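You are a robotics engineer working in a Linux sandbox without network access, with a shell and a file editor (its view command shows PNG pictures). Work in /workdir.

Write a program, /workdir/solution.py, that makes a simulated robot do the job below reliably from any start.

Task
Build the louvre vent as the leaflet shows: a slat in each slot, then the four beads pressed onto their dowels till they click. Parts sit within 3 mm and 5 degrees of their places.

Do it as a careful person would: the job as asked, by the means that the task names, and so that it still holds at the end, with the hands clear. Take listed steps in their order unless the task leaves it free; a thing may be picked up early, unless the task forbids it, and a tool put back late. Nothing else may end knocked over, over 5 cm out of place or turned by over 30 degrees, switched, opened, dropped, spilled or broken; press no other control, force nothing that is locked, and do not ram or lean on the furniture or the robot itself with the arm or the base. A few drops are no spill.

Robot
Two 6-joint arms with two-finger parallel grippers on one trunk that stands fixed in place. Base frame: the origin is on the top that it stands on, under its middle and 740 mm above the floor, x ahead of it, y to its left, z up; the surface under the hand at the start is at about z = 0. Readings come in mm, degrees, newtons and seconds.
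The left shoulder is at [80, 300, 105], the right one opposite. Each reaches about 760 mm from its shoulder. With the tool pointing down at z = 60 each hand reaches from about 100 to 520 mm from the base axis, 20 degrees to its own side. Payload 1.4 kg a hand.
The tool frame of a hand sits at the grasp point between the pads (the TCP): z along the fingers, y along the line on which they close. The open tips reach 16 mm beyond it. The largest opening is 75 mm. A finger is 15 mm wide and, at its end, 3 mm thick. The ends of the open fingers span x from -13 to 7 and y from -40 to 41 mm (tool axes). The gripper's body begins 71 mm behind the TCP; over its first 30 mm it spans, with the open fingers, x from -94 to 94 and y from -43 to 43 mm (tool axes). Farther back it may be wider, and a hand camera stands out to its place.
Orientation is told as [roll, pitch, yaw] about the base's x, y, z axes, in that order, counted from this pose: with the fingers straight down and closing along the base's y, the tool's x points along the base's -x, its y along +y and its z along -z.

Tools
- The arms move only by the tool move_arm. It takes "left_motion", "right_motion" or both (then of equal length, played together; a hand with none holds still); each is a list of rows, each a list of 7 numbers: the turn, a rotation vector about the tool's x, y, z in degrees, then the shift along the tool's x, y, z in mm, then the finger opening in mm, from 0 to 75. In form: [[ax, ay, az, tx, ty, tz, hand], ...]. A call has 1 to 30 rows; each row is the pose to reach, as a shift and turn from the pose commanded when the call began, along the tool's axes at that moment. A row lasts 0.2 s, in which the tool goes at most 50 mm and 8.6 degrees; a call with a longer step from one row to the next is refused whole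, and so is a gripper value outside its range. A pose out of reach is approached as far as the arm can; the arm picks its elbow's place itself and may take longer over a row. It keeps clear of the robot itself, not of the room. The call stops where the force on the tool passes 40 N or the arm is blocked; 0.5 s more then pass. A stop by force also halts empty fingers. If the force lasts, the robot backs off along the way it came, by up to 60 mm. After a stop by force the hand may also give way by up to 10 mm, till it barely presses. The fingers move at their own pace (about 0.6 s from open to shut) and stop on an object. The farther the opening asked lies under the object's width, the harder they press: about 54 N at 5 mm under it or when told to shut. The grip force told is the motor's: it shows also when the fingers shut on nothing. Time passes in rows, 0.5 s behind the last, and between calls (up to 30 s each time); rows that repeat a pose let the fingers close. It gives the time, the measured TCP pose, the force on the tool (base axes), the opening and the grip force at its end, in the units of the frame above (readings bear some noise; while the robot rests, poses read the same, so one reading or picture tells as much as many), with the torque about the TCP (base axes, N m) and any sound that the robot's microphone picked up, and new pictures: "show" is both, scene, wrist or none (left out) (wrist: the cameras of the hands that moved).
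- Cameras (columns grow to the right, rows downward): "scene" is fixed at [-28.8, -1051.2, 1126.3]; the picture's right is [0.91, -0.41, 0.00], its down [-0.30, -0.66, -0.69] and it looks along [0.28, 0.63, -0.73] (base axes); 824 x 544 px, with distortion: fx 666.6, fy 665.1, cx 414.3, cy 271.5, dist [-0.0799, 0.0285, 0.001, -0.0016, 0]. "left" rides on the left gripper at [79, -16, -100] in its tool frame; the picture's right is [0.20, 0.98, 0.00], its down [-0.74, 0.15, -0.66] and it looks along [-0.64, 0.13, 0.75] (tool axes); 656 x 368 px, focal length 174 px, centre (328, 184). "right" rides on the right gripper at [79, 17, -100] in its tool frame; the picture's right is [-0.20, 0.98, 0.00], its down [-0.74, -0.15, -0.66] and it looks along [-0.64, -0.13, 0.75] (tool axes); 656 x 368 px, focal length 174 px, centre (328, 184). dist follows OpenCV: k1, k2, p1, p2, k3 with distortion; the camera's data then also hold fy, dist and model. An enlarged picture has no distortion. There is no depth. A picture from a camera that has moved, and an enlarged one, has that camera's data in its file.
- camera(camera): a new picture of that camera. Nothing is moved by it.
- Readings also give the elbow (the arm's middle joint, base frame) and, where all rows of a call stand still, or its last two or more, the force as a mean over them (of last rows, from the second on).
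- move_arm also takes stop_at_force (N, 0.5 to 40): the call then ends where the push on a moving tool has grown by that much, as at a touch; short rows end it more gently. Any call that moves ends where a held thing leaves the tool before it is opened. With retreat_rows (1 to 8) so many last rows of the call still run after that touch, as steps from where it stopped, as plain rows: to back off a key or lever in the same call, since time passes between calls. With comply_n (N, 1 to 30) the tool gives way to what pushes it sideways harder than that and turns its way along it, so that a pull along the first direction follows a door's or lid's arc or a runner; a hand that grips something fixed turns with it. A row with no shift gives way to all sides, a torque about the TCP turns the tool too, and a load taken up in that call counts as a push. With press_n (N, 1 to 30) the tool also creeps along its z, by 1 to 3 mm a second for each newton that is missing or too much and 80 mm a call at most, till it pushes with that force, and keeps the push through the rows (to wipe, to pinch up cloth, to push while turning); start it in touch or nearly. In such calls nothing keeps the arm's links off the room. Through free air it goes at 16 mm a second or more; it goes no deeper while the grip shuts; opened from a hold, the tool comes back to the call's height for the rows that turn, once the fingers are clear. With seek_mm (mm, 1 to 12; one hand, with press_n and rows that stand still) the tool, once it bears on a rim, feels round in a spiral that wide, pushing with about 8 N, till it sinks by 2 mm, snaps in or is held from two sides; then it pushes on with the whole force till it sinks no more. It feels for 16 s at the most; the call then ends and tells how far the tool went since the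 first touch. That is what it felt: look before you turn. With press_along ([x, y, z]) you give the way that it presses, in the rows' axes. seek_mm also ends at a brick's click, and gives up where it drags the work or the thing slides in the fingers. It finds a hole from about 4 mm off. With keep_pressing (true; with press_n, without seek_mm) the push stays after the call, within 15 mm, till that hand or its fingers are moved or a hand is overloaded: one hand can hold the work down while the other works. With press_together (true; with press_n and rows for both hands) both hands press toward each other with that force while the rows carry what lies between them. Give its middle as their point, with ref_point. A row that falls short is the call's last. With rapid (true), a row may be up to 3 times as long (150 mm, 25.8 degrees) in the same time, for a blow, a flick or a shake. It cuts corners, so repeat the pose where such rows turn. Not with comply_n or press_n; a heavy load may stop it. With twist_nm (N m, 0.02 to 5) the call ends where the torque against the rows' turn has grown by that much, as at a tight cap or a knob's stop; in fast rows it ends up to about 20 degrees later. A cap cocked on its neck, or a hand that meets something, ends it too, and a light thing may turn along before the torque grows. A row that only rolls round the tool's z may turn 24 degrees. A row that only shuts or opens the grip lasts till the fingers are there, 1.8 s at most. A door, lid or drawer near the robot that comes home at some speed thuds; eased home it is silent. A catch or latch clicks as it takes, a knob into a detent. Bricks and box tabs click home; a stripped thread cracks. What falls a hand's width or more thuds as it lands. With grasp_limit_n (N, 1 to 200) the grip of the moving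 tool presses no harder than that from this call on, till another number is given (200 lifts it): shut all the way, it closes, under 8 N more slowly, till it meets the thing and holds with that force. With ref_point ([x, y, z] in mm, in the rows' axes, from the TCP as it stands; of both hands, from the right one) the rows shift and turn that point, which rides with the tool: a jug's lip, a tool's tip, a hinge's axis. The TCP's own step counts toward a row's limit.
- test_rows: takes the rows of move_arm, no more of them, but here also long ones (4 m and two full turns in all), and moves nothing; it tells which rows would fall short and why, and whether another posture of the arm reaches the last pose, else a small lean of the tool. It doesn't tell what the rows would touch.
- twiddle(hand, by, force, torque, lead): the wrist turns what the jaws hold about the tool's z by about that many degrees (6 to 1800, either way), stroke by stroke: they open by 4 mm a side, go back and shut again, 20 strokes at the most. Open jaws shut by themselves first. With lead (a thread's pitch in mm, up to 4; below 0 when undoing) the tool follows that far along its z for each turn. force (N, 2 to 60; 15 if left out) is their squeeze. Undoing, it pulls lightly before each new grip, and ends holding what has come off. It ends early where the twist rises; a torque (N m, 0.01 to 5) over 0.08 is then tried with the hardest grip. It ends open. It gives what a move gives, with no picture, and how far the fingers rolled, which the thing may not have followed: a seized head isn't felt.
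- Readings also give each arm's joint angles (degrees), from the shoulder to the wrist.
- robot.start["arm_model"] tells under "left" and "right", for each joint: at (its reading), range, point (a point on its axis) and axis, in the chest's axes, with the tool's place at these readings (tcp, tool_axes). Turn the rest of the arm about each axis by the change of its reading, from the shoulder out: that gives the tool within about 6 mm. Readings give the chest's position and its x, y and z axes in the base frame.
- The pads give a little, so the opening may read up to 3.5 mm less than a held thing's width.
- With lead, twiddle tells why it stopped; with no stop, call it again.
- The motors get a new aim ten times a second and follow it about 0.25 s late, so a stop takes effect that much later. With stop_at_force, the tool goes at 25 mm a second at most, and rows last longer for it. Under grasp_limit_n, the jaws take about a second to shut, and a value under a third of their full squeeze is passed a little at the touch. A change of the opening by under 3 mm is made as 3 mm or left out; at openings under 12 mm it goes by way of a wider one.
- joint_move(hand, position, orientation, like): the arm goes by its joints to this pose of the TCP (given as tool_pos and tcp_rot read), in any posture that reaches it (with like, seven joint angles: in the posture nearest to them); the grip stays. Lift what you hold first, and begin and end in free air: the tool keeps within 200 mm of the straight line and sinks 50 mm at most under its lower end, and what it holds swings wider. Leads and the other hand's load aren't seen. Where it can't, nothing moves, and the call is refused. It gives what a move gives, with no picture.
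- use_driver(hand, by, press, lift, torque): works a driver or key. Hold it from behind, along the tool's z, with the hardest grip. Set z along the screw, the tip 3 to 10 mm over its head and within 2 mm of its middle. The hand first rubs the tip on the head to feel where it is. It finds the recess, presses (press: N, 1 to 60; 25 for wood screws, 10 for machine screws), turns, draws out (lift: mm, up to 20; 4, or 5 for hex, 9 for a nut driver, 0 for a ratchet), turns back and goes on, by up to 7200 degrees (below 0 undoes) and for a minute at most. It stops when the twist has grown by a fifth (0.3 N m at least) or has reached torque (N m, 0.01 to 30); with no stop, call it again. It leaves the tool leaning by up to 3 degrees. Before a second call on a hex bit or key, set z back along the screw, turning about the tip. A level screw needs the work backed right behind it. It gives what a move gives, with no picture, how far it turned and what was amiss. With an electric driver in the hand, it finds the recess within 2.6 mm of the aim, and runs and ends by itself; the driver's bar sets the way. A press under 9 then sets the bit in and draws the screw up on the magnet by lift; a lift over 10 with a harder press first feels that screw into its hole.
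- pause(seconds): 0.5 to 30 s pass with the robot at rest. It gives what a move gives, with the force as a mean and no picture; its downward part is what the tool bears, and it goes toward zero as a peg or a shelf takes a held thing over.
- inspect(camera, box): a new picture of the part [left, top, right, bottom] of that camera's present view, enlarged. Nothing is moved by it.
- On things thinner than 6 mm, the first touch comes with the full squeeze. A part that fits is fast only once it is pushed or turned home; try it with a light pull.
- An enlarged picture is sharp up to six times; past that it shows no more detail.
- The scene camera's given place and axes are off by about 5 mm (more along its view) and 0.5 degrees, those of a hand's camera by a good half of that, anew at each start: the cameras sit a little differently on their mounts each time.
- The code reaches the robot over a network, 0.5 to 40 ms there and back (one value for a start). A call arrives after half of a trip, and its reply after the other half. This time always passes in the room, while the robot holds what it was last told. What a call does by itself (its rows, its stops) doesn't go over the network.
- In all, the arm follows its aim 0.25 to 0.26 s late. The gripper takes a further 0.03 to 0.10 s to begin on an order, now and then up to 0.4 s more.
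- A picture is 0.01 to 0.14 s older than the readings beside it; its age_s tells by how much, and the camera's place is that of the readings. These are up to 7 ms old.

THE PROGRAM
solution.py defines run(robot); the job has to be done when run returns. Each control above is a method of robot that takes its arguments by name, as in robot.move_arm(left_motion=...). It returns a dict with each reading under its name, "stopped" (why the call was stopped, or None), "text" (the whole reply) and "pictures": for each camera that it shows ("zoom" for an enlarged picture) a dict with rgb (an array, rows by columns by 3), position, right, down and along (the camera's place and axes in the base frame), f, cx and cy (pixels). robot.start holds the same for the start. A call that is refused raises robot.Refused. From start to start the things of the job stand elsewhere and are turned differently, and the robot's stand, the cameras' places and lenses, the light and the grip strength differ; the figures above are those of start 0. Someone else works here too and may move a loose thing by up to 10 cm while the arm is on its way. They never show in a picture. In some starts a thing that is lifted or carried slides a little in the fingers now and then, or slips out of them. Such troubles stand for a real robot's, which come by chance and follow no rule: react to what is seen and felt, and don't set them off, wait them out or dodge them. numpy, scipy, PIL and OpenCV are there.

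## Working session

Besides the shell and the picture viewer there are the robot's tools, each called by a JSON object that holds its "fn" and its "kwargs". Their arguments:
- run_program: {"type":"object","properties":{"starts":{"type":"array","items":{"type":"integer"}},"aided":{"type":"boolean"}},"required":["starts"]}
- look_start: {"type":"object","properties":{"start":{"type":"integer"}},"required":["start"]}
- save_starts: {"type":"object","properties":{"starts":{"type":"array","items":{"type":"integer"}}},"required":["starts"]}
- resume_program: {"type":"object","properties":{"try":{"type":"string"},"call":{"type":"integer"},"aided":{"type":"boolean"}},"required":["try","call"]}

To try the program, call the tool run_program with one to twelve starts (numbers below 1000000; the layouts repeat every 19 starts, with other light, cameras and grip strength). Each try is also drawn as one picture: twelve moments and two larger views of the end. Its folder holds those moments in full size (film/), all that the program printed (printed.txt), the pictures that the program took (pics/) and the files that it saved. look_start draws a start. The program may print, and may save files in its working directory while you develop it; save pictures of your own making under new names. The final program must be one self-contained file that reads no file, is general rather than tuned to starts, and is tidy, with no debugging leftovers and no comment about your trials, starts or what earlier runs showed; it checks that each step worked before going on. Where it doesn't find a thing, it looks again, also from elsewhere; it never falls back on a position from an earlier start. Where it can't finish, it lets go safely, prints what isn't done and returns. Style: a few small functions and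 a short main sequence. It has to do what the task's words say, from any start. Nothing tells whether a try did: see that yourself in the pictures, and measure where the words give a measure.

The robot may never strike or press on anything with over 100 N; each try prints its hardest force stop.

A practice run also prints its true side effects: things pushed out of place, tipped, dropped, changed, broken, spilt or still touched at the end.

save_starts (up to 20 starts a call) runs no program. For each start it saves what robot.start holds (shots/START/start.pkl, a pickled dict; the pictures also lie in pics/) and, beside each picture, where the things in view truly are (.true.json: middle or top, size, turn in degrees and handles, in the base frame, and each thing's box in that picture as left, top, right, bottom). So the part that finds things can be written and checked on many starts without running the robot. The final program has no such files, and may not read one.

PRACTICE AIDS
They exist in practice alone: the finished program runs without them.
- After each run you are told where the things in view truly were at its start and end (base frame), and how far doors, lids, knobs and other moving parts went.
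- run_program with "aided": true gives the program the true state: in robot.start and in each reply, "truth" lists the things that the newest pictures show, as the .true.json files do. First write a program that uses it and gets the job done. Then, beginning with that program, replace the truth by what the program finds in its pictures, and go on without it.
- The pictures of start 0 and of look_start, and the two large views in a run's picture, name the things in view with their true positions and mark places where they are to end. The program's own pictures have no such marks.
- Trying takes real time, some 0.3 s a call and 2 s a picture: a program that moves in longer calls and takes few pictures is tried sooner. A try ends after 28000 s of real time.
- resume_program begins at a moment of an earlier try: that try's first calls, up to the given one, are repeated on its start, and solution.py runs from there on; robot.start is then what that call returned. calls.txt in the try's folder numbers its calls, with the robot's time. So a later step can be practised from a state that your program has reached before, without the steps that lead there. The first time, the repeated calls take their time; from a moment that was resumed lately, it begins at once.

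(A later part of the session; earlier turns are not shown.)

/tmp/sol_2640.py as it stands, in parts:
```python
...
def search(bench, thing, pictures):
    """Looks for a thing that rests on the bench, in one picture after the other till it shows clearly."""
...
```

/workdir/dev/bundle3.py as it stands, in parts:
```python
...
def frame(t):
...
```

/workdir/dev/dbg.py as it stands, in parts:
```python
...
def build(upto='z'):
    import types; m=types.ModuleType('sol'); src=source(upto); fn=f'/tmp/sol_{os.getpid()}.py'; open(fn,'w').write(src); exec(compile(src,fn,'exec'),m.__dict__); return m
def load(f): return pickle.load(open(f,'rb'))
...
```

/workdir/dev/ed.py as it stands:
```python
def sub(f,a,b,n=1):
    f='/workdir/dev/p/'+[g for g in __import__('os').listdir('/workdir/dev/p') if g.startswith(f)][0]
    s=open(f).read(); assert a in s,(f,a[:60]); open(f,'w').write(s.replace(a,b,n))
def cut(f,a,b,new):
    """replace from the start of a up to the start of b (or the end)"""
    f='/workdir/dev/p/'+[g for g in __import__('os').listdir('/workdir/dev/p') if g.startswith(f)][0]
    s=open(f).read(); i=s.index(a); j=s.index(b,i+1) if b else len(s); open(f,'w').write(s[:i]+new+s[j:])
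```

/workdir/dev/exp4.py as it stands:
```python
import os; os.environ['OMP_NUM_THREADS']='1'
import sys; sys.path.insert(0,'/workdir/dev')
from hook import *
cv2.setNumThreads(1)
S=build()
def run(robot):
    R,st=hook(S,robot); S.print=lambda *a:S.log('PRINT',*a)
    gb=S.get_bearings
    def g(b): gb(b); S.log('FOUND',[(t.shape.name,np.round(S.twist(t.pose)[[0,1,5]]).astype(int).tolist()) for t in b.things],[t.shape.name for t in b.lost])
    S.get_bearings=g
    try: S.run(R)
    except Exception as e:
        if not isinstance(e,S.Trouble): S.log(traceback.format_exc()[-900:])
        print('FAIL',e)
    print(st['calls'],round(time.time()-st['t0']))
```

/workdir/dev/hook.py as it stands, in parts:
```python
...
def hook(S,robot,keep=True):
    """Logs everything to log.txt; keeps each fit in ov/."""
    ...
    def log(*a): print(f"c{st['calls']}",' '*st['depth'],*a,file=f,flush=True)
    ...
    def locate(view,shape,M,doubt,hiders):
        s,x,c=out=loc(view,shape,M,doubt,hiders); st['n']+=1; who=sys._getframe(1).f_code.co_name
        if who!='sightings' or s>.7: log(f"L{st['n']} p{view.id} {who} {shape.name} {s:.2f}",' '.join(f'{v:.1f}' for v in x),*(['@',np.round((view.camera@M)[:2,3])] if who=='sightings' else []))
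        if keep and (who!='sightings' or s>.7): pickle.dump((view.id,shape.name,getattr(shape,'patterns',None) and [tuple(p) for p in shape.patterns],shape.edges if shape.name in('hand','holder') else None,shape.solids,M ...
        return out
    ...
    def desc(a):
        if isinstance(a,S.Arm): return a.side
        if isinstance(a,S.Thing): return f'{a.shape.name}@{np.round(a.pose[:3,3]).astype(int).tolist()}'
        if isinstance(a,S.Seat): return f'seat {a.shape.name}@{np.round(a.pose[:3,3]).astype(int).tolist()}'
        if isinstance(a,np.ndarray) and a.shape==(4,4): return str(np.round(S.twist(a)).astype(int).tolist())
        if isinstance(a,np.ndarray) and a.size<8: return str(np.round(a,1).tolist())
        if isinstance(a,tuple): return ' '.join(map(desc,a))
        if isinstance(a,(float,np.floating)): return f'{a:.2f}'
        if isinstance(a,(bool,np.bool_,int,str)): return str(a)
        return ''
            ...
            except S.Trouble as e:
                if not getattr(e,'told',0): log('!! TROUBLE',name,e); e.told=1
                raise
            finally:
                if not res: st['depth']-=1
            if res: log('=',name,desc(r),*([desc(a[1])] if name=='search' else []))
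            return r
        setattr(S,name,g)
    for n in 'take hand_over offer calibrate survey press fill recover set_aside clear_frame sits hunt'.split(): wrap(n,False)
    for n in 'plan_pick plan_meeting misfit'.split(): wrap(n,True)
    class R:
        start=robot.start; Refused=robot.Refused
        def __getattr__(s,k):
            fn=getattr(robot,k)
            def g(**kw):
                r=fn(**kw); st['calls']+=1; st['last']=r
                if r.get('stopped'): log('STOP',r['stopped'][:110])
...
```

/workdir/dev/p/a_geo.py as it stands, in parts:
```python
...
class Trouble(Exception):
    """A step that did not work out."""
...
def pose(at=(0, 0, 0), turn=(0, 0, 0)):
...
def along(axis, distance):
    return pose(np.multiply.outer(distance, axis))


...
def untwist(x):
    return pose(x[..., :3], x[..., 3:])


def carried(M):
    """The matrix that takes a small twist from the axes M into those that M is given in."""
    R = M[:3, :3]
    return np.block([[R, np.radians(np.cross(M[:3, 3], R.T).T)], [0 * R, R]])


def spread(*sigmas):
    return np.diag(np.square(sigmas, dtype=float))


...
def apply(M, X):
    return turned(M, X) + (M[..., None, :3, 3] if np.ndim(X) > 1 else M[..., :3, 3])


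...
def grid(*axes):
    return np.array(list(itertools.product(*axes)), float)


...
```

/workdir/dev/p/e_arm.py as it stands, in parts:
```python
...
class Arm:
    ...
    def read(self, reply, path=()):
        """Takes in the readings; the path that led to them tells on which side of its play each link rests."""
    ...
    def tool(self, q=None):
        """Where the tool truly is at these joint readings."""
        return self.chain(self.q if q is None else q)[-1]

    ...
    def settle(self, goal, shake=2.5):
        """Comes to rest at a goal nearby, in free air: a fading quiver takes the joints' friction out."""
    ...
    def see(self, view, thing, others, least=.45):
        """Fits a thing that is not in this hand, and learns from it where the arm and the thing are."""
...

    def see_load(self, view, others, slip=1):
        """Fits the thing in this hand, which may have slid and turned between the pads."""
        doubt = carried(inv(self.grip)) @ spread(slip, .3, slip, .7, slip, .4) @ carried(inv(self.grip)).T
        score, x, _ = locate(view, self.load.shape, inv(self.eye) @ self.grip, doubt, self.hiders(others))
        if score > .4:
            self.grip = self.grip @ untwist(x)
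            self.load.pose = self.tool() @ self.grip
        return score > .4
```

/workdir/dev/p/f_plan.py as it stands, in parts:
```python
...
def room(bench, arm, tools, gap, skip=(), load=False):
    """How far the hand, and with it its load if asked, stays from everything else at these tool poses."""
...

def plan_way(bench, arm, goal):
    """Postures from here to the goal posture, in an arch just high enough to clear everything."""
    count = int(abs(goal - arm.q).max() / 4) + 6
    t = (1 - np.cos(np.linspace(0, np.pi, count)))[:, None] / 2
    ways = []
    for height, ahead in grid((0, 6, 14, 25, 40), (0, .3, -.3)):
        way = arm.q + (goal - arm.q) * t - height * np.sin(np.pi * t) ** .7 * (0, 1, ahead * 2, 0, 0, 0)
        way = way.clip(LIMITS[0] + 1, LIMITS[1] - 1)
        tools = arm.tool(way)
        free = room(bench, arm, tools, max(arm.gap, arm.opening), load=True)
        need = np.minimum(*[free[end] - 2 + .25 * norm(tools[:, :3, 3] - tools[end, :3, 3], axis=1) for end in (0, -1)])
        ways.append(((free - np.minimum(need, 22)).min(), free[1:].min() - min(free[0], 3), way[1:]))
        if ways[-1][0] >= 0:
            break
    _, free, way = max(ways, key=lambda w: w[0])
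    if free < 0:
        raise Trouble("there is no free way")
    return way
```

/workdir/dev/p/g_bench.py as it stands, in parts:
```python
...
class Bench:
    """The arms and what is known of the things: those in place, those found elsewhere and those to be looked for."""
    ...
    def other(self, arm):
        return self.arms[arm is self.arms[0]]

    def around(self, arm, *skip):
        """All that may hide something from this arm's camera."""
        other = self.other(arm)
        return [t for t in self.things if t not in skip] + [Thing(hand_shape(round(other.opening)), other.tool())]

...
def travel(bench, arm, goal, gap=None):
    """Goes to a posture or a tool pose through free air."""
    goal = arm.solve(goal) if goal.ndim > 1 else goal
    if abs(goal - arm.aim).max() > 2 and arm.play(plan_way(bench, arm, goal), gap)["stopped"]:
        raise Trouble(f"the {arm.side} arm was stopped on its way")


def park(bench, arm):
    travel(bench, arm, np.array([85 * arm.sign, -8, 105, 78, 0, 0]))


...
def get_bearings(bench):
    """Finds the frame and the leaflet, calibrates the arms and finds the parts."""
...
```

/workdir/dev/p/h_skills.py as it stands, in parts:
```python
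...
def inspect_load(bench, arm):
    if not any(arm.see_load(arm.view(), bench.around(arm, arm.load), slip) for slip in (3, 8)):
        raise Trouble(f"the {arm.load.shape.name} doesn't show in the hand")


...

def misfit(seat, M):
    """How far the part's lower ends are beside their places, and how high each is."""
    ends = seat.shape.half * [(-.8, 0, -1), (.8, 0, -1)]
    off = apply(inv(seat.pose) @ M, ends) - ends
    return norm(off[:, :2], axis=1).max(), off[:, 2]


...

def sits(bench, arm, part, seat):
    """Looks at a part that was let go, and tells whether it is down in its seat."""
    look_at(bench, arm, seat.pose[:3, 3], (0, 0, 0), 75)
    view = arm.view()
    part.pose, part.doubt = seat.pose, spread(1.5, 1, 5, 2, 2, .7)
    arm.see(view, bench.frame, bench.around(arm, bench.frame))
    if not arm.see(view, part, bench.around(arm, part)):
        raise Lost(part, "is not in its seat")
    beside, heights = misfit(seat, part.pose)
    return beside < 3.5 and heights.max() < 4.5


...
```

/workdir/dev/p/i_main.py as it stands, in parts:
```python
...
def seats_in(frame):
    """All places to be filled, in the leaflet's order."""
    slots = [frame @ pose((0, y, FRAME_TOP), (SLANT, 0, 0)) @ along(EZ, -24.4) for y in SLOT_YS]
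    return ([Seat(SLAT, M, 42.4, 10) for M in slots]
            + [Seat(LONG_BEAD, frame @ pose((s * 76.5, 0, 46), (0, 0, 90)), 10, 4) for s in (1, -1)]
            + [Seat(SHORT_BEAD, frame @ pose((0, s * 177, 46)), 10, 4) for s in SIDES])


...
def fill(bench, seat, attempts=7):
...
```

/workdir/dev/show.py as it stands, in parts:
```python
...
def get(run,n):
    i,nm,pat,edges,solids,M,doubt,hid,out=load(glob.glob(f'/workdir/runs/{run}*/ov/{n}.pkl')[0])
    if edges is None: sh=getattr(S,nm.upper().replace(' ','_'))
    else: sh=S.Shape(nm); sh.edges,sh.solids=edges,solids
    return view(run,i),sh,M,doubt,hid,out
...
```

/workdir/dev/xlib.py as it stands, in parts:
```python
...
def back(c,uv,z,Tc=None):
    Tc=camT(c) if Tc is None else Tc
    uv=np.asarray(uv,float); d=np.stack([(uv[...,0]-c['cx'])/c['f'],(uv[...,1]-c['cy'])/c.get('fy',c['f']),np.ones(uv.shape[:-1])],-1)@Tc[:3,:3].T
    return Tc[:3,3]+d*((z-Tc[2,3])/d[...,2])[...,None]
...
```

View /workdir/v/a.png

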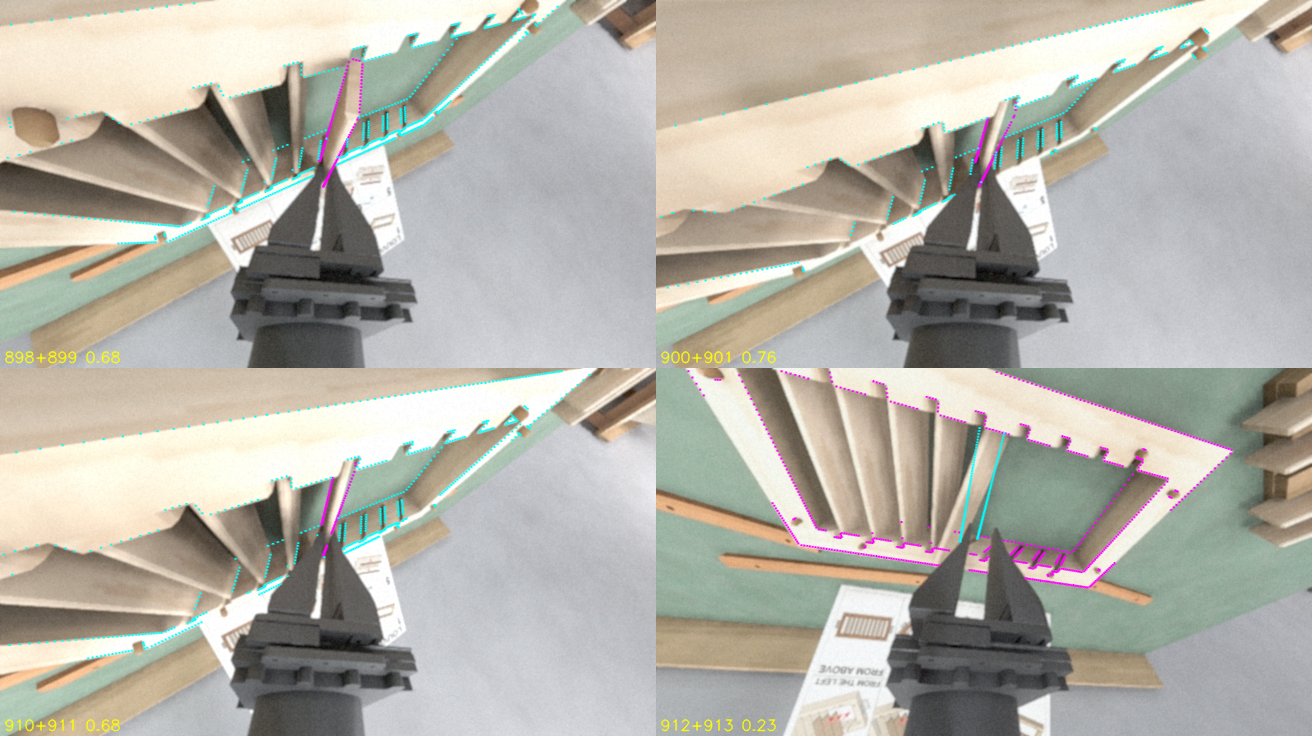

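```bash
cd /workdir/dev; cat > /tmp/e1.py <<'EOF'
import sys; sys.path.insert(0,'/workdir/dev')
from ed import *
cut('e','    def see_load(',None,'''    def see_load(self, view, others):
        """Fits the thing in this hand. That it has turned or slid between the pads is believed only if it fits better."""
        own, hiders, best = carried(inv(self.grip) @ along(EZ, 9)), self.hiders(others), (.4,)
        for slide, swivel, odds in (.6, .6, 0), (.6, 8, .05), (6, 8, .12):
            if best[0] < .9 - odds:
                doubt = own @ spread(slide, .3, slide, .6, swivel, .3) @ own.T
                score, x, _ = locate(view, self.load.shape, inv(self.eye) @ self.grip, doubt, hiders)
                best = max(best, (score - odds, x), key=lambda fit: fit[0])
        if best[1:]:
            self.grip = self.grip @ untwist(best[1])
            self.load.pose = self.tool() @ self.grip
        return bool(best[1:])

''')
cut('f','def plan_way(',None,'''def plan_way(bench, arm, goal):
    """Postures from here to the goal posture, in an arch just wide enough to clear everything."""
    count = int(abs(goal - arm.q).max() / 4) + 6
    t = (1 - np.cos(np.linspace(0, np.pi, count)))[:, None] / 2
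    arches = [(0, -height, -height * ahead, 0, 0, 0) for height, ahead in grid((0, 6, 14, 25, 40), (0, .6, -.6))]
    best = (-np.inf,)
    for arch in arches + list(RANDOM.normal((0, -20, 0, 0, 0, 0), 15, (60, 6))):
        way = (arm.q + (goal - arm.q) * t + np.sin(np.pi * t) ** .7 * arch).clip(LIMITS[0] + 1, LIMITS[1] - 1)
        tools = arm.tool(way)
        free = room(bench, arm, tools, max(arm.gap, arm.opening), load=True)
        need = np.minimum(*[free[end] - 3 + .25 * norm(tools[:, :3, 3] - tools[end, :3, 3], axis=1) for end in (0, -1)])
        best = max(best, ((free - need.clip(max=22)).min(), free.min() - min(free[0], free[-1], 3), way[1:]), key=lambda plan: plan[0])
        if best[0] >= 0:
            break
    if best[1] < -3:
        raise Trouble("there is no free way")
    return best[2]
''')
sub('h','''    if not any(arm.see_load(arm.view(), bench.around(arm, arm.load), slip) for slip in (3, 8)):''','''    if not any(arm.see_load(arm.view(), bench.around(arm, arm.load)) for _ in range(2)):''')
cut('h','def misfit(','def sits(','''def misfit(shape, goal, M):
    """For both ends of a part, how far they are from where the goal has them: along it, beside it and above it."""
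    ends = shape.half * [(-.8, 0, -1), (.8, 0, -1)]
    return (apply(inv(goal) @ M, ends) - ends).T


def gauge(bench, arm, goal):
    """The load's misfit, from one picture of it and the frame."""
    view = arm.view()
    if arm.see_load(view, bench.around(arm, arm.load)) and arm.see(view, bench.frame, bench.around(arm, bench.frame)):
        return misfit(arm.load.shape, goal, arm.load.pose)
    return np.full((3, 2), np.inf)


def askew(seat, end, height, slope=0, shift=0):
    """A part's pose with one end at a height over the way in, sloping down to that end and shifted toward it."""
    corner = seat.shape.half * (end, 0, -1)
    return seat.pose @ pose(corner + (end * shift, 0, seat.entry + height), (0, end * slope, 0)) @ pose(-corner)


def slot_in(bench, arm, seat):
    """Dips the slat's near end into its slot, leans it on the slot's end, then lowers the other end."""
    end = np.sign(arm.grip[0, 0])
    for heights in [(12, 4)] + [(16, 10, 4)] * 3:
        for goal in (askew(seat, end, height, 4, -2.5) for height in heights):
            arm.slide(goal @ inv(arm.grip), 20)
            off = gauge(bench, arm, goal)
        if (abs(off).T < (2, 1.4, 2.5)).all():
            break
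    else:
        return False
    for step in (1.5, 4, -2.5), (-5, 4, -2.5), (-5, 4, 1.8), (-6, 0, 1.8), (-9, 0, 0):
        arm.slide(askew(seat, end, *step) @ inv(arm.grip), 12, stop_at_force=25)
    return gauge(bench, arm, askew(seat, end, 0))[2].max() < -4


def peg_on(bench, arm, seat):
    """Brings the bead to rest just over its dowels."""
    for height in 10, 4, 4, 4, 4, 4:
        arm.settle(askew(seat, 1, height) @ inv(arm.grip))
        off = gauge(bench, arm, askew(seat, 1, height))
        if height == 4 and norm(off[:2], axis=0).max() < .8:
            break
    return norm(off[:2], axis=0).max() < 1.5


def offer(bench, arm, seat):
    """Lines the load up with its seat by sight, and lowers it in; or else draws it back."""
    over, down = askew(seat, 1, 25), seat.pose @ along(EZ, seat.release)
    park(bench, bench.other(arm))
    travel(bench, arm, over @ inv(arm.grip))
    if np.isfinite(gauge(bench, arm, over)).all() and (slot_in if seat.shape is SLAT else peg_on)(bench, arm, seat):
        arm.slide(down @ inv(arm.grip), 20, stop_at_force=20)
        off = gauge(bench, arm, down)
        if abs(off[:2]).max() < 3.5 and off[2].mean() < min(8, (seat.entry - seat.release) / 2 + 1):
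            return
    arm.slide(along(seat.pose[:3, 2], 25 - apply(inv(over), arm.load.pose[:3, 3])[2] - 25) @ arm.tool(), 30)
    raise Trouble(f"the {seat.shape.name} didn't go in")


''')
sub('h','''    arm.slide(along(seat.pose[:3, 2], 25 - apply(inv(over), arm.load.pose[:3, 3])[2] - 25) @ arm.tool(), 30)''','''    arm.slide(along(over[:3, 2], -apply(inv(over), arm.load.pose[:3, 3])[2]) @ arm.tool(), 30)''')
sub('h','''    beside, heights = misfit(seat, part.pose)
    return beside < 3.5 and heights.max() < 4.5''','''    off = misfit(seat.shape, seat.pose, part.pose)
    return abs(off[:2]).max() < 3.5 and off[2].max() < 4.5''')
cut('i','def run(robot)',None,'''def wind_up(bench):
    """Lays down what is still held, and takes the hands away."""
    for arm in bench.arms:
        for step in (set_aside,) * bool(arm.load) + (park,):
            try:
                step(bench, arm)
            except (Trouble, bench.robot.Refused) as trouble:
                print(f"The {arm.side} arm stays where it is:", trouble)


def run(robot):
    bench, to_do = Bench(robot), [f"slat {k}" for k in range(1, 10)] + [f"{size} bead {k}" for size in ("long", "short") for k in (1, 2)]
    try:
        get_bearings(bench)
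        for seat in seats_in(bench.frame.pose):
            fill(bench, seat)
            to_do.pop(0)
    except (Trouble, robot.Refused) as trouble:
        print(f"Stopped, as {trouble}. Not done:", ", ".join(to_do))
    wind_up(bench)
''')
EOF
python3 /tmp/e1.py; tail -c 300 p/e_arm.py | cat -A | tail -4; head -c 200 p/f_plan.py | cat -A | head -3
python3 - <<'EOF'
import sys; sys.path.insert(0,'/workdir/dev')
from ed import *
s=open('/workdir/dev/hook.py').read()
s=s.replace("if isinstance(a,np.ndarray) and a.size<8: return str(np.round(a,1).tolist())","if isinstance(a,np.ndarray) and a.size<8: return str(np.round(a,1).tolist()).replace(' ','')")
s=s.replace("sits hunt'.split()","sits hunt slot_in peg_on wind_up'.split()")
open('/workdir/dev/hook.py','w').write(s)
s=open('/workdir/dev/exp4.py').read()
s=s.replace("S.print=lambda *a:S.log('PRINT',*a)","S.print=lambda *a:(S.log('PRINT',*a),print(f\"c{st['calls']}\",*a))")
open('/workdir/dev/exp4.py','w').write(s)
EOF
python3 -c "
from dbg import *
S=build(); print('ok')"; echo "exec(open('/workdir/dev/exp4.py').read())" > /workdir/solution.py; du -sh /workdir/runs; df -h /workdir | tail -1
```

```text
            self.grip = self.grip @ untwist(best[1])$
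            self.load.pose = self.tool() @ self.grip$
        return bool(best[1:])$
$
$
# ---------------------------------------------------------------- choosing grips and ways$
$
ok
1.3G	/workdir/runs
/dev/vda        252G  2.8G   79G   4% /
```

{"fn": "run_program", "kwargs": {"starts": [0,2,3,6]}}

```text
start 0: the program ran to its end; ended at 422 s after 272 calls; force stops 0; side effects: none; picture: runs/018_start0/film.png
truly, at the start (base frame, mm): louvre slat middle [365.0, 315.0, 28.0], turned -91.0 degrees; louvre slat middle [364.0, 273.0, 28.0], turned -91.0 degrees; louvre slat middle [364.0, 231.0, 28.0], turned -91.0 degrees; louvre slat middle [363.0, 189.0, 28.0], turned -91.0 degrees; louvre slat middle [362.0, 147.0, 28.0], turned -91.0 degrees; louvre slat middle [217.0, -371.0, 28.0], turned -110.0 degrees; louvre slat middle [203.0, -411.0, 28.0], turned -110.0 degrees; louvre slat middle [189.0, -450.0, 28.0], turned -110.0 degrees; louvre slat middle [175.0, -490.0, 28.0], turned -110.0 degrees; long bead middle [481.0, -157.0, 6.0], turned -88.0 degrees; short bead middle [595.0, 226.0, 6.0], turned 28.0 degrees; long bead middle [533.0, -150.0, 6.0], turned -90.0 degrees; short bead middle [507.0, -510.0, 6.0], turned -51.0 degrees; slat holder middle [364.0, 231.0, 11.0], turned -91.0 degrees; slat holder middle [196.0, -430.0, 11.0], turned -110.0 degrees
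truly, at the end (base frame, mm): louvre slat middle [365.0, 315.0, 28.0], turned -91.0 degrees; louvre slat middle [364.0, 273.0, 28.0], turned -91.0 degrees; louvre slat middle [364.0, 231.0, 28.0], turned -91.0 degrees; louvre slat middle [363.0, 189.0, 28.0], turned -91.0 degrees; louvre slat middle [362.0, 147.0, 28.0], turned -91.0 degrees; louvre slat middle [404.0, -409.0, 18.0], turned -90.0 degrees; louvre slat middle [335.0, -216.0, 20.0], turned -90.0 degrees; louvre slat middle [335.0, -284.0, 20.0], turned -90.0 degrees; louvre slat middle [335.0, -250.0, 20.0], turned -90.0 degrees; long bead middle [481.0, -157.0, 6.0], turned -88.0 degrees; short bead middle [595.0, 226.0, 6.0], turned 28.0 degrees; long bead middle [533.0, -150.0, 6.0], turned -90.0 degrees; short bead middle [507.0, -510.0, 6.0], turned -51.0 degrees; slat holder middle [195.0, -432.0, 11.0], turned -110.0 degrees; slat holder middle [364.0, 231.0, 11.0], turned -91.0 degrees
c116 Trying again: the slat is not down in its seat
c127 Trying again: the slat couldn't be gripped
c179 Trying again: the slat didn't go in
c193 Trying again: the slat didn't go in
c217 Trying again: the slat didn't go in
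c242 Trying again: the slat didn't go in
c267 Stopped, as the slat didn't go in. Not done: slat 3, slat 4, slat 5, slat 6, slat 7, slat 8, slat 9, long bead 1, long bead 2, short bead 1, short bead 2
272 382

start 2: the program ran to its end; ended at 759 s after 441 calls; force stops 0; side effects: none; picture: runs/018_start2/film.png
truly, at the start (base frame, mm): louvre slat middle [256.0, 434.0, 28.0], turned -101.0 degrees; louvre slat middle [248.0, 393.0, 28.0], turned -101.0 degrees; louvre slat middle [240.0, 351.0, 28.0], turned -101.0 degrees; louvre slat middle [232.0, 310.0, 28.0], turned -101.0 degrees; louvre slat middle [224.0, 269.0, 28.0], turned -101.0 degrees; louvre slat middle [302.0, -302.0, 28.0], turned -126.0 degrees; louvre slat middle [278.0, -335.0, 28.0], turned -126.0 degrees; louvre slat middle [253.0, -369.0, 28.0], turned -126.0 degrees; louvre slat middle [228.0, -403.0, 28.0], turned -126.0 degrees; long bead middle [431.0, -56.0, 6.0], turned -90.0 degrees; short bead middle [389.0, 539.0, 6.0], turned -72.0 degrees; long bead middle [478.0, -14.0, 6.0], turned -88.0 degrees; short bead middle [515.0, -343.0, 6.0], turned 61.0 degrees; slat holder middle [265.0, -352.0, 11.0], turned -126.0 degrees; slat holder middle [240.0, 351.0, 11.0], turned -101.0 degrees; leaflet middle [618.0, -1.0, 133.0], turned -89.0 degrees
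truly, at the end (base frame, mm): louvre slat middle [256.0, 434.0, 28.0], turned -101.0 degrees; louvre slat middle [248.0, 393.0, 28.0], turned -101.0 degrees; louvre slat middle [338.0, -442.0, 18.0], turned 150.0 degrees; louvre slat middle [285.0, 36.0, 20.0], turned 90.0 degrees; louvre slat middle [285.0, 2.0, 20.0], turned 90.0 degrees; louvre slat middle [285.0, -134.0, 20.0], turned -90.0 degrees; louvre slat middle [285.0, -100.0, 20.0], turned -90.0 degrees; louvre slat middle [285.0, -66.0, 20.0], turned -90.0 degrees; louvre slat middle [285.0, -32.0, 20.0], turned -90.0 degrees; long bead middle [431.0, -56.0, 6.0], turned -90.0 degrees; short bead middle [389.0, 539.0, 6.0], turned -72.0 degrees; long bead middle [478.0, -14.0, 6.0], turned -88.0 degrees; short bead middle [515.0, -343.0, 6.0], turned 61.0 degrees; slat holder middle [240.0, 352.0, 11.0], turned -101.0 degrees; slat holder middle [266.0, -352.0, 11.0], turned -126.0 degrees
c261 Trying again: the slat is not down in its seat
c272 Trying again: the slat couldn't be gripped
c338 Trying again: the slat didn't go in
c352 Trying again: the slat didn't go in
c376 Trying again: the slat didn't go in
c401 Trying again: the slat didn't go in
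c434 Stopped, as the slat didn't go in. Not done: slat 6, slat 7, slat 8, slat 9, long bead 1, long bead 2, short bead 1, short bead 2
441 676

start 3: the program ran to its end; ended at 607 s after 288 calls; force stops 0; side effects: none; picture: runs/018_start3/film.png
truly, at the start (base frame, mm): louvre slat middle [241.0, 549.0, 28.0], turned -119.0 degrees; louvre slat middle [220.0, 512.0, 28.0], turned -119.0 degrees; louvre slat middle [199.0, 475.0, 28.0], turned -119.0 degrees; louvre slat middle [179.0, 439.0, 28.0], turned -119.0 degrees; louvre slat middle [158.0, 402.0, 28.0], turned -119.0 degrees; louvre slat middle [247.0, -153.0, 28.0], turned -87.0 degrees; louvre slat middle [249.0, -195.0, 28.0], turned -87.0 degrees; louvre slat middle [252.0, -237.0, 28.0], turned -87.0 degrees; louvre slat middle [254.0, -279.0, 28.0], turned -87.0 degrees; long bead middle [516.0, -38.0, 6.0], turned 93.0 degrees; short bead middle [467.0, 445.0, 6.0], turned 170.0 degrees; long bead middle [328.0, 153.0, 6.0], turned -74.0 degrees; short bead middle [442.0, -140.0, 6.0], turned -14.0 degrees; slat holder middle [250.0, -216.0, 11.0], turned -87.0 degrees; slat holder middle [199.0, 475.0, 11.0], turned -119.0 degrees; leaflet middle [662.0, 152.0, 133.0], turned -93.0 degrees
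truly, at the end (base frame, mm): louvre slat middle [241.0, 549.0, 28.0], turned -119.0 degrees; louvre slat middle [220.0, 512.0, 28.0], turned -119.0 degrees; louvre slat middle [199.0, 475.0, 28.0], turned -119.0 degrees; louvre slat middle [179.0, 439.0, 28.0], turned -119.0 degrees; louvre slat middle [158.0, 402.0, 28.0], turned -119.0 degrees; louvre slat middle [335.0, 12.0, 27.0], turned -90.0 degrees; louvre slat middle [172.0, -7.0, 18.0], turned 0.0 degrees; louvre slat middle [252.0, -237.0, 28.0], turned -87.0 degrees; louvre slat middle [254.0, -279.0, 28.0], turned -87.0 degrees; long bead middle [516.0, -38.0, 6.0], turned 93.0 degrees; short bead middle [467.0, 445.0, 6.0], turned 170.0 degrees; long bead middle [328.0, 153.0, 6.0], turned -74.0 degrees; short bead middle [442.0, -140.0, 6.0], turned -14.0 degrees; slat holder middle [199.0, 475.0, 11.0], turned -119.0 degrees; slat holder middle [251.0, -216.0, 11.0], turned -87.0 degrees
c115 Trying again: the slat didn't go in
c171 Trying again: the slat is not down in its seat
c208 Trying again: the slat didn't go in
c233 Trying again: the slat didn't go in
c258 Trying again: the slat didn't go in
c270 Trying again: the slat didn't go in
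c282 Stopped, as the slat didn't go in. Not done: slat 1, slat 2, slat 3, slat 4, slat 5, slat 6, slat 7, slat 8, slat 9, long bead 1, long bead 2, short bead 1, short bead 2
288 537

start 6: the program ran to its end; ended at 547 s after 397 calls; force stops 0; side effects: none; picture: runs/018_start6/film.png
truly, at the start (base frame, mm): louvre slat middle [245.0, 679.0, 28.0], turned -74.0 degrees; louvre slat middle [257.0, 639.0, 28.0], turned -74.0 degrees; louvre slat middle [269.0, 599.0, 28.0], turned -74.0 degrees; louvre slat middle [280.0, 558.0, 28.0], turned -74.0 degrees; louvre slat middle [292.0, 518.0, 28.0], turned -74.0 degrees; louvre slat middle [188.0, -29.0, 28.0], turned -84.0 degrees; louvre slat middle [193.0, -71.0, 28.0], turned -84.0 degrees; louvre slat middle [197.0, -112.0, 28.0], turned -84.0 degrees; louvre slat middle [202.0, -154.0, 28.0], turned -84.0 degrees; long bead middle [466.0, 192.0, 6.0], turned 93.0 degrees; short bead middle [534.0, 551.0, 6.0], turned -82.0 degrees; long bead middle [533.0, 250.0, 6.0], turned -90.0 degrees; short bead middle [444.0, -90.0, 6.0], turned 149.0 degrees; leaflet middle [666.0, 247.0, 133.0], turned -91.0 degrees; slat holder middle [195.0, -92.0, 11.0], turned -84.0 degrees; slat holder middle [269.0, 599.0, 11.0], turned -74.0 degrees
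truly, at the end (base frame, mm): louvre slat middle [245.0, 679.0, 28.0], turned -74.0 degrees; louvre slat middle [257.0, 639.0, 28.0], turned -74.0 degrees; louvre slat middle [269.0, 599.0, 28.0], turned -74.0 degrees; louvre slat middle [280.0, 558.0, 28.0], turned -74.0 degrees; louvre slat middle [292.0, 518.0, 28.0], turned -74.0 degrees; louvre slat middle [335.0, 116.0, 20.0], turned 90.0 degrees; louvre slat middle [335.0, 150.0, 20.0], turned -90.0 degrees; louvre slat middle [336.0, 184.0, 20.0], turned -90.0 degrees; louvre slat middle [148.0, 126.0, 18.0], turned 0.0 degrees; long bead middle [466.0, 192.0, 6.0], turned 93.0 degrees; short bead middle [534.0, 551.0, 6.0], turned -82.0 degrees; long bead middle [533.0, 250.0, 6.0], turned -90.0 degrees; short bead middle [444.0, -90.0, 6.0], turned 149.0 degrees; slat holder middle [269.0, 599.0, 11.0], turned -74.0 degrees
c59 Trying again: the slat didn't go in
c91 Trying again: the slat didn't go in
c104 Trying again: the slat didn't go in
c137 Trying again: the slat didn't go in
c152 Trying again: the slat didn't go in
c243 Trying again: the slat didn't go in
c260 Trying again: the slat is not down in its seat
c304 Trying again: the slat didn't go in
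c318 Trying again: the slat didn't go in
c345 Trying again: the slat didn't go in
c359 Trying again: the slat didn't go in
c391 Stopped, as the slat didn't go in. Not done: slat 3, slat 4, slat 5, slat 6, slat 7, slat 8, slat 9, long bead 1, long bead 2, short bead 1, short bead 2
397 529
```

```bash
cd /workdir/runs/018_start0; grep -vE 'sightings' log.txt | awk '{n=substr($1,2)+0; if(n>=60 && n<=128) print}' | cut -c1-130 | grep -v 'see frame'
```

```text
c60    L143 p24 see holder 0.94 -1.0 -1.0 0.3 -0.1 0.1 -0.0
c60    = plan_pick right holder@[183, -425, 0] slat@[161, -484, 28] [1, 0, 21, 0, -170, 0]
c63    L144 p25 see holder 0.93 1.3 -0.9 -0.3 -0.1 -0.2 0.1
c69    L145 p26 see_load slat 0.90 -0.8 0.2 -0.1 0.6 0.2 -0.0
c69   > offer right seat slat@[322, -242, 20] t145
c71    L146 p27 see_load slat 0.75 0.0 0.1 0.1 0.3 0.1 0.0
c71    L147 p27 see_load slat 0.61 0.0 0.0 -0.0 0.1 -0.5 0.0
c71    L148 p27 see_load slat 0.83 0.7 -0.3 -3.6 -0.6 -2.2 0.0
c71    = misfit [[-0.4,-0.4],[-4.2,-3.3],[2.7,3.1]]
c71    > slot_in right seat slat@[322, -242, 20] t149
c73     L150 p28 see_load slat 0.78 -0.0 0.0 -0.1 -0.3 -0.2 -0.1
c73     L151 p28 see_load slat 0.78 0.0 0.0 -0.1 -0.2 -0.5 -0.1
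c73     L152 p28 see_load slat 0.78 0.1 -0.1 -0.9 -0.2 -0.4 -0.0
c73     = misfit [[-1.2,-1.2],[-0.4,-0.7],[-0.5,-0.5]]
c75     L154 p29 see_load slat 0.75 -0.0 -0.0 -0.0 -0.1 -0.1 -0.0
c75     L155 p29 see_load slat 0.75 0.0 -0.0 -0.0 -0.1 -0.3 0.0
c75     L156 p29 see_load slat 0.76 0.0 -0.0 -0.2 -0.1 -0.2 0.0
c75     = misfit [[0.8,0.8],[-0.1,0.0],[0.2,0.8]]
c81     L158 p30 see_load slat 0.84 -0.0 0.0 -0.0 -0.0 0.0 0.0
c81     L159 p30 see_load slat 0.85 -0.1 0.0 -0.0 -0.0 0.2 -0.0
c81     = misfit [[-0.2,-0.2],[-0.3,-0.0],[-9.1,-9.3]]
c83    L161 p31 see_load slat 0.83 -0.0 -0.0 0.1 0.1 0.1 0.1
c83    L162 p31 see_load slat 0.84 -0.1 -0.0 0.0 0.1 0.7 -0.0
c83    = misfit [[0.3,0.3],[-0.6,-0.1],[-0.3,-0.8]]
c85   > sits right slat@[322, -248, 27] seat slat@[322, -242, 20] t164
c87    L165 p32 see slat 0.88 -0.0 0.3 0.6 2.0 0.1 -0.0
c87    = misfit [[-0.0,-0.0],[0.9,0.9],[0.7,0.5]]
c87  > fill seat slat@[322, -208, 20] t167
c87   > survey t167
c87   > clear_frame t167
c87   > take seat slat@[322, -208, 20] t167
c87    = plan_pick right holder@[183, -426, 0] slat@[190, -406, 28] [0, 0, 21, 0, 180, 0]
c89    L166 p33 see holder 0.91 -0.8 0.1 -0.1 0.0 0.1 -0.1
c89    = plan_pick right holder@[183, -425, 0] slat@[190, -406, 28] [0, 0, 21, 0, 180, 0]
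c92    L167 p34 see holder 0.93 0.8 -0.4 -0.1 -0.0 -0.1 -0.0
c98    L168 p35 see_load slat 0.78 0.1 0.2 0.0 0.5 0.0 -0.1
c98    L169 p35 see_load slat 0.83 -0.9 0.3 -0.1 0.4 2.2 -0.3
c98   > offer right seat slat@[322, -208, 20] t180
c100    L170 p36 see_load slat 0.54 -0.0 -0.0 0.0 -0.0 0.0 -0.0
c100    L171 p36 see_load slat 0.76 0.6 -0.0 -0.1 -0.3 -4.8 -0.0
c100    L172 p36 see_load slat 0.85 -0.4 -0.2 -3.6 -0.6 -2.9 0.1
c100    = misfit [[0.6,0.4],[-4.9,-3.8],[-3.8,2.9]]
c100    > slot_in right seat slat@[322, -208, 20] t183
c102     L174 p37 see_load slat 0.74 0.0 -0.1 0.0 -0.2 -0.0 0.0
c102     L175 p37 see_load slat 0.68 0.0 -0.1 0.1 -0.1 0.1 0.1
c102     L176 p37 see_load slat 0.77 0.7 0.1 1.6 0.2 3.3 -0.0
c102     = misfit [[-0.4,-0.4],[-1.2,-1.3],[-1.3,-1.8]]
c104     L178 p38 see_load slat 0.73 0.0 -0.0 -0.0 -0.1 -0.0 0.0
c104     L179 p38 see_load slat 0.70 0.0 -0.0 0.0 -0.0 0.0 0.0
c104     L180 p38 see_load slat 0.77 -2.1 0.1 0.8 0.3 3.9 -0.0
c104     = misfit [[-0.1,-0.1],[-0.1,-0.0],[-0.5,-0.7]]
c110     L182 p39 see_load slat 0.62 -0.0 0.0 -0.0 -0.0 -0.0 -0.0
c110     L183 p39 see_load slat 0.81 -0.9 0.1 0.2 0.3 4.0 -0.0
c110     L184 p39 see_load slat 0.82 0.5 0.1 0.3 0.3 4.5 -0.0
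c110     = misfit [[-2.1,-2.4],[-0.8,-0.4],[-5.0,-13.0]]
c112    L186 p40 see_load slat 0.80 -0.0 -0.0 0.1 0.2 0.1 0.1
c112    L187 p40 see_load slat 0.77 -0.3 0.0 0.1 0.1 1.2 -0.0
c112    = misfit [[-0.8,-0.8],[-0.1,0.4],[1.1,0.4]]
c114   > sits right slat@[321, -214, 29] seat slat@[322, -208, 20] t199
c116    L190 p41 see slat 0.80 0.0 -0.4 13.4 1.1 -2.1 -0.3
c116    = misfit [[0.7,0.6],[0.3,-0.3],[11.3,15.5]]
c116   PRINT Trying again: the slat is not down in its seat
c116   > survey t202
c116   > clear_frame t202
c116   > take seat slat@[322, -208, 20] t202
c116    = plan_pick right slat@[322, -216, 31] slat@[322, -216, 31] [1, 0, 21, 0, -170, 0]
c118    L191 p42 see slat 0.81 -0.1 1.1 0.0 0.0 0.0 0.0
c118    = plan_pick right slat@[322, -216, 31] slat@[322, -216, 31] [1, 0, 21, 0, -170, 0]
c121    L192 p43 see slat 0.81 0.6 0.2 0.4 -0.0 -0.3 0.3
c127    !! TROUBLE take the slat couldn't be gripped
c127   PRINT Trying again: the slat couldn't be gripped
c127   > survey t213
```

```bash
cd /workdir/dev; K=3 C="(230,20,420,210)" python3 show.py 018_start0 169 170 171 172 183 190
```

```text
(no output)
```

View /workdir/v/a.png

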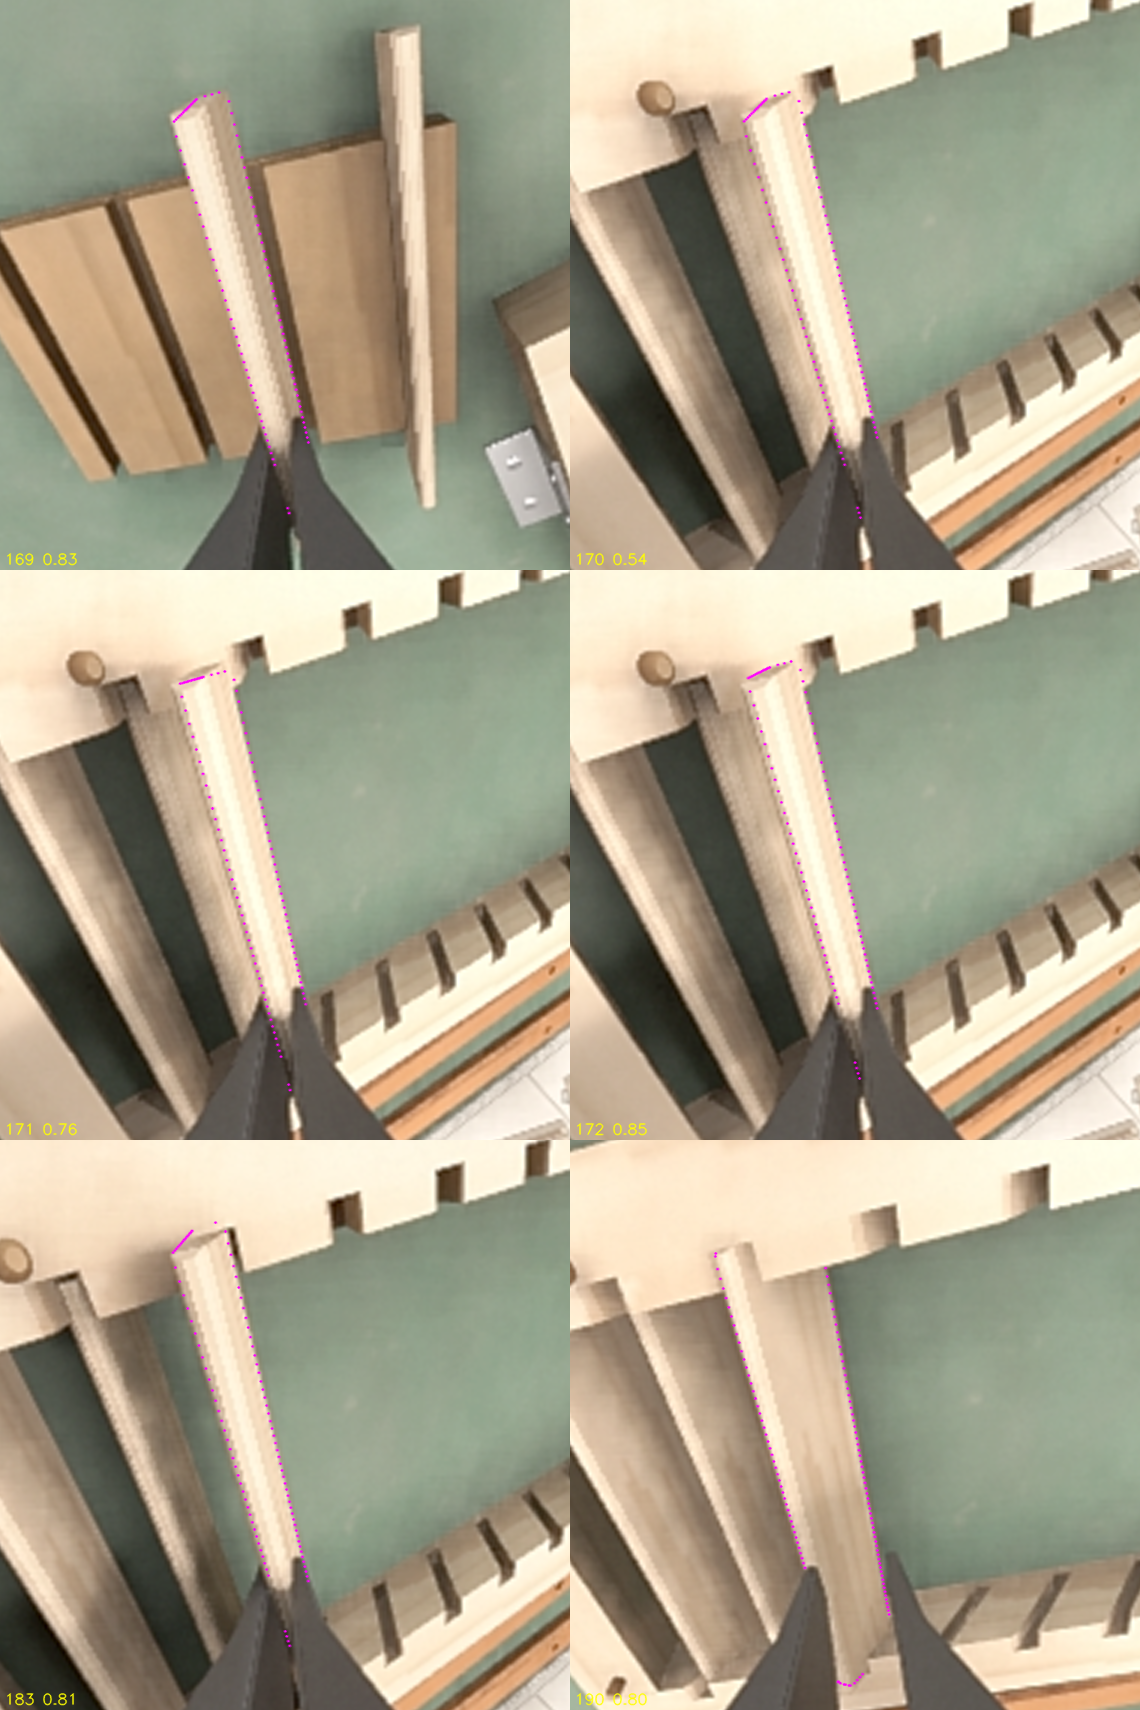

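```bash
cd /workdir/dev; cat > t7.py <<'EOF'
from show import *
import re
def test(run,n):
    v,sh,M,doubt,hid,out=get(run,n)
    # tool pose in camera from nominal eye
    side='left' if v.camera[1,3]>1e9 else None
    res=[]
    # pivot about a point 6.5 mm inside the top edge, under the fingers: take from the stored doubt's least-moved point
    for sw in (.6,12):
        g=GR
        own=S.carried(S.inv(g)@S.along(S.EZ,9)); d=own@S.spread(.6,.3,.6,.6,sw,.3)@own.T
        s,x,_=S.locate(v,sh,M,d,hid); res.append(f'{s:.2f} {x[4]:.1f}')
    return res
def eye(sign):
    E=S.pose((79,-16.5*sign,-100)); E[:3,:3]=S.Rotation.from_matrix(np.array([[.2*sign,.98,0],[-.74,.15*sign,-.66],[-.64,.13*sign,.75]]).T).as_matrix(); return E
for run in sys.argv[1:]:
    L=open(glob.glob(f'/workdir/runs/{run}*/log.txt')[0]).read().split('\n'); last=None; side=1; pid=None
    for l in L:
        m=re.search(r'> offer (\w+)',l)
        if m: side=1 if m[1]=='left' else -1
        m=re.search(r'L(\d+) p(\d+) see_load slat',l)
        if m and m[2]!=pid: last=m[1]; pid=m[2]
        if 'STOP' in l: print('stop',end=' ')
        if ('> sits' in l or 'TROUBLE offer' in l) and last:
            GR=eye(side)@get(run,last)[2]; print(run,last,side,'tilt %.0f'%np.degrees(np.arcsin(GR[0,2])),test(run,last),'sits' if 'sits' in l else 'fail',end=' ')
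            i=L.index(l); print(re.sub(r' +',' ',' '.join(x[5:] for x in L[i+1:i+4] if 'see slat' in x))[:70] if 'sits' in l else '')
EOF
python3 t7.py 014_start3 014_start2 014_start0 014_start6 | cut -c1-150
```

```text
014_start3 522 -1 tilt -6 ['0.74 -0.0', '0.83 5.3'] fail 
014_start3 538 -1 tilt -8 ['0.81 0.1', '0.82 1.6'] sits  L541 p53 see slat 0.86 -0.0 0.3 0.8 2.0 0.2 0.0
014_start3 555 -1 tilt 0 ['0.83 0.1', '0.78 1.5'] sits  L558 p63 see slat 0.87 -0.0 0.2 0.9 1.9 0.2 0.0
014_start3 576 -1 tilt -0 ['0.84 0.1', '0.83 1.3'] sits  L579 p75 see slat 0.87 -0.0 0.2 1.0 2.0 0.2 0.0
014_start3 595 -1 tilt 1 ['0.76 0.1', '0.80 -1.9'] fail 
014_start3 605 -1 tilt 0 ['0.84 0.1', '0.79 1.2'] fail 
014_start3 615 -1 tilt 2 ['0.82 0.1', '0.85 1.5'] sits  L618 p96 see slat 0.87 -0.0 0.2 1.2 2.1 0.2 0.0
stop 014_start3 900 1 tilt -31 ['0.38 -0.0', '0.44 -1.5'] fail 
014_start3 910 1 tilt -26 ['0.44 -0.0', '0.72 -7.9'] sits  L913 p132 see slat 0.23 -0.0 -0.0 -0.2 -0.1 0.1 0.0
stop 014_start3 1021 1 tilt -32 ['0.41 -0.0', '0.59 -7.6'] fail 
014_start3 1031 1 tilt -25 ['0.21 0.0', '0.29 -5.0'] fail 
014_start3 1046 1 tilt -20 ['0.34 0.0', '0.33 0.3'] fail 
014_start3 1059 1 tilt -19 ['0.53 -0.0', '0.53 -1.0'] fail 
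stop 014_start2 181 -1 tilt -9 ['0.28 -0.0', '0.82 21.9'] fail 
stop 014_start2 196 -1 tilt -20 ['0.34 -0.1', '0.43 10.7'] fail 
stop 014_start2 215 -1 tilt -8 ['0.81 0.0', '0.81 0.5'] sits  L218 p49 see slat 0.87 -0.0 0.2 0.6 1.7 0.1 -0.0
014_start2 228 -1 tilt 1 ['0.83 0.1', '0.82 1.0'] sits  L231 p57 see slat 0.87 -0.0 0.3 0.8 1.9 0.1 -0.0
014_start2 249 -1 tilt 1 ['0.59 0.0', '0.75 4.7'] sits  L252 p69 see slat 0.88 -0.0 0.3 0.8 1.9 0.1 -0.0
014_start2 268 -1 tilt 1 ['0.51 -0.0', '0.78 4.6'] fail 
014_start2 278 -1 tilt -0 ['0.85 0.0', '0.84 0.7'] sits  L281 p85 see slat 0.87 -0.0 0.2 0.7 1.8 0.1 -0.0
014_start2 299 -1 tilt 0 ['0.83 0.1', '0.82 0.8'] sits  L302 p99 see slat 0.87 -0.0 0.3 0.5 1.8 0.1 -0.0
014_start2 318 -1 tilt 0 ['0.82 0.1', '0.81 1.1'] sits  L321 p112 see slat 0.87 -0.0 0.2 0.5 1.6 0.1 -0.0
014_start2 331 1 tilt -39 ['0.57 0.2', '0.69 1.5'] sits  L334 p120 see slat 0.86 0.0 0.2 0.2 1.3 -0.1 -0.0
stop 014_start2 344 1 tilt -40 ['0.78 -0.2', '0.87 -3.1'] fail 
stop 014_start2 352 1 tilt -36 ['0.81 -0.1', '0.83 -2.3'] fail 
014_start2 360 1 tilt -34 ['0.70 -0.1', '0.71 -1.0'] sits  L363 p136 see slat 0.87 0.0 0.2 0.0 1.3 -0.0 0.0
014_start0 99 -1 tilt -10 ['0.81 0.0', '0.82 0.5'] sits  L102 p21 see slat 0.87 -0.0 0.3 0.7 1.9 0.0 -0.0
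014_start0 112 -1 tilt -10 ['0.84 0.2', '0.86 2.1'] sits  L115 p29 see slat 0.88 -0.0 0.3 0.5 2.0 0.1 -0.0
014_start6 131 -1 tilt -6 ['0.73 0.1', '0.75 0.5'] fail 
014_start6 147 -1 tilt -4 ['0.37 -0.0', '0.69 13.6'] fail 
stop 014_start6 162 -1 tilt -10 ['0.39 0.0', '0.82 20.9'] sits  L165 p41 see slat 0.26 0.0 -0.6 3.9 0.2 0.2 0.1
stop 014_start6 235 -1 tilt -8 ['0.72 -0.1', '0.73 -4.4'] sits  L238 p68 see slat 0.46 0.0 0.3 -3.1 -0.1 -1.0 -0.3
stop 014_start6 256 -1 tilt -9 ['0.59 0.0', '0.60 0.4'] fail 
014_start6 270 -1 tilt -8 ['0.68 -0.1', '0.70 -0.4'] fail 
stop 014_start6 286 -1 tilt -5 ['0.59 0.0', '0.59 0.7'] fail 
014_start6 300 -1 tilt -6 ['0.51 -0.0', '0.55 -3.2'] fail 
014_start6 314 -1 tilt -4 ['0.53 -0.0', '0.59 -2.4'] fail 
014_start6 328 -1 tilt -2 ['0.56 -0.0', '0.61 -0.6'] fail 
014_start6 342 -1 tilt -2 ['0.66 0.1', '0.66 0.7'] fail 
```

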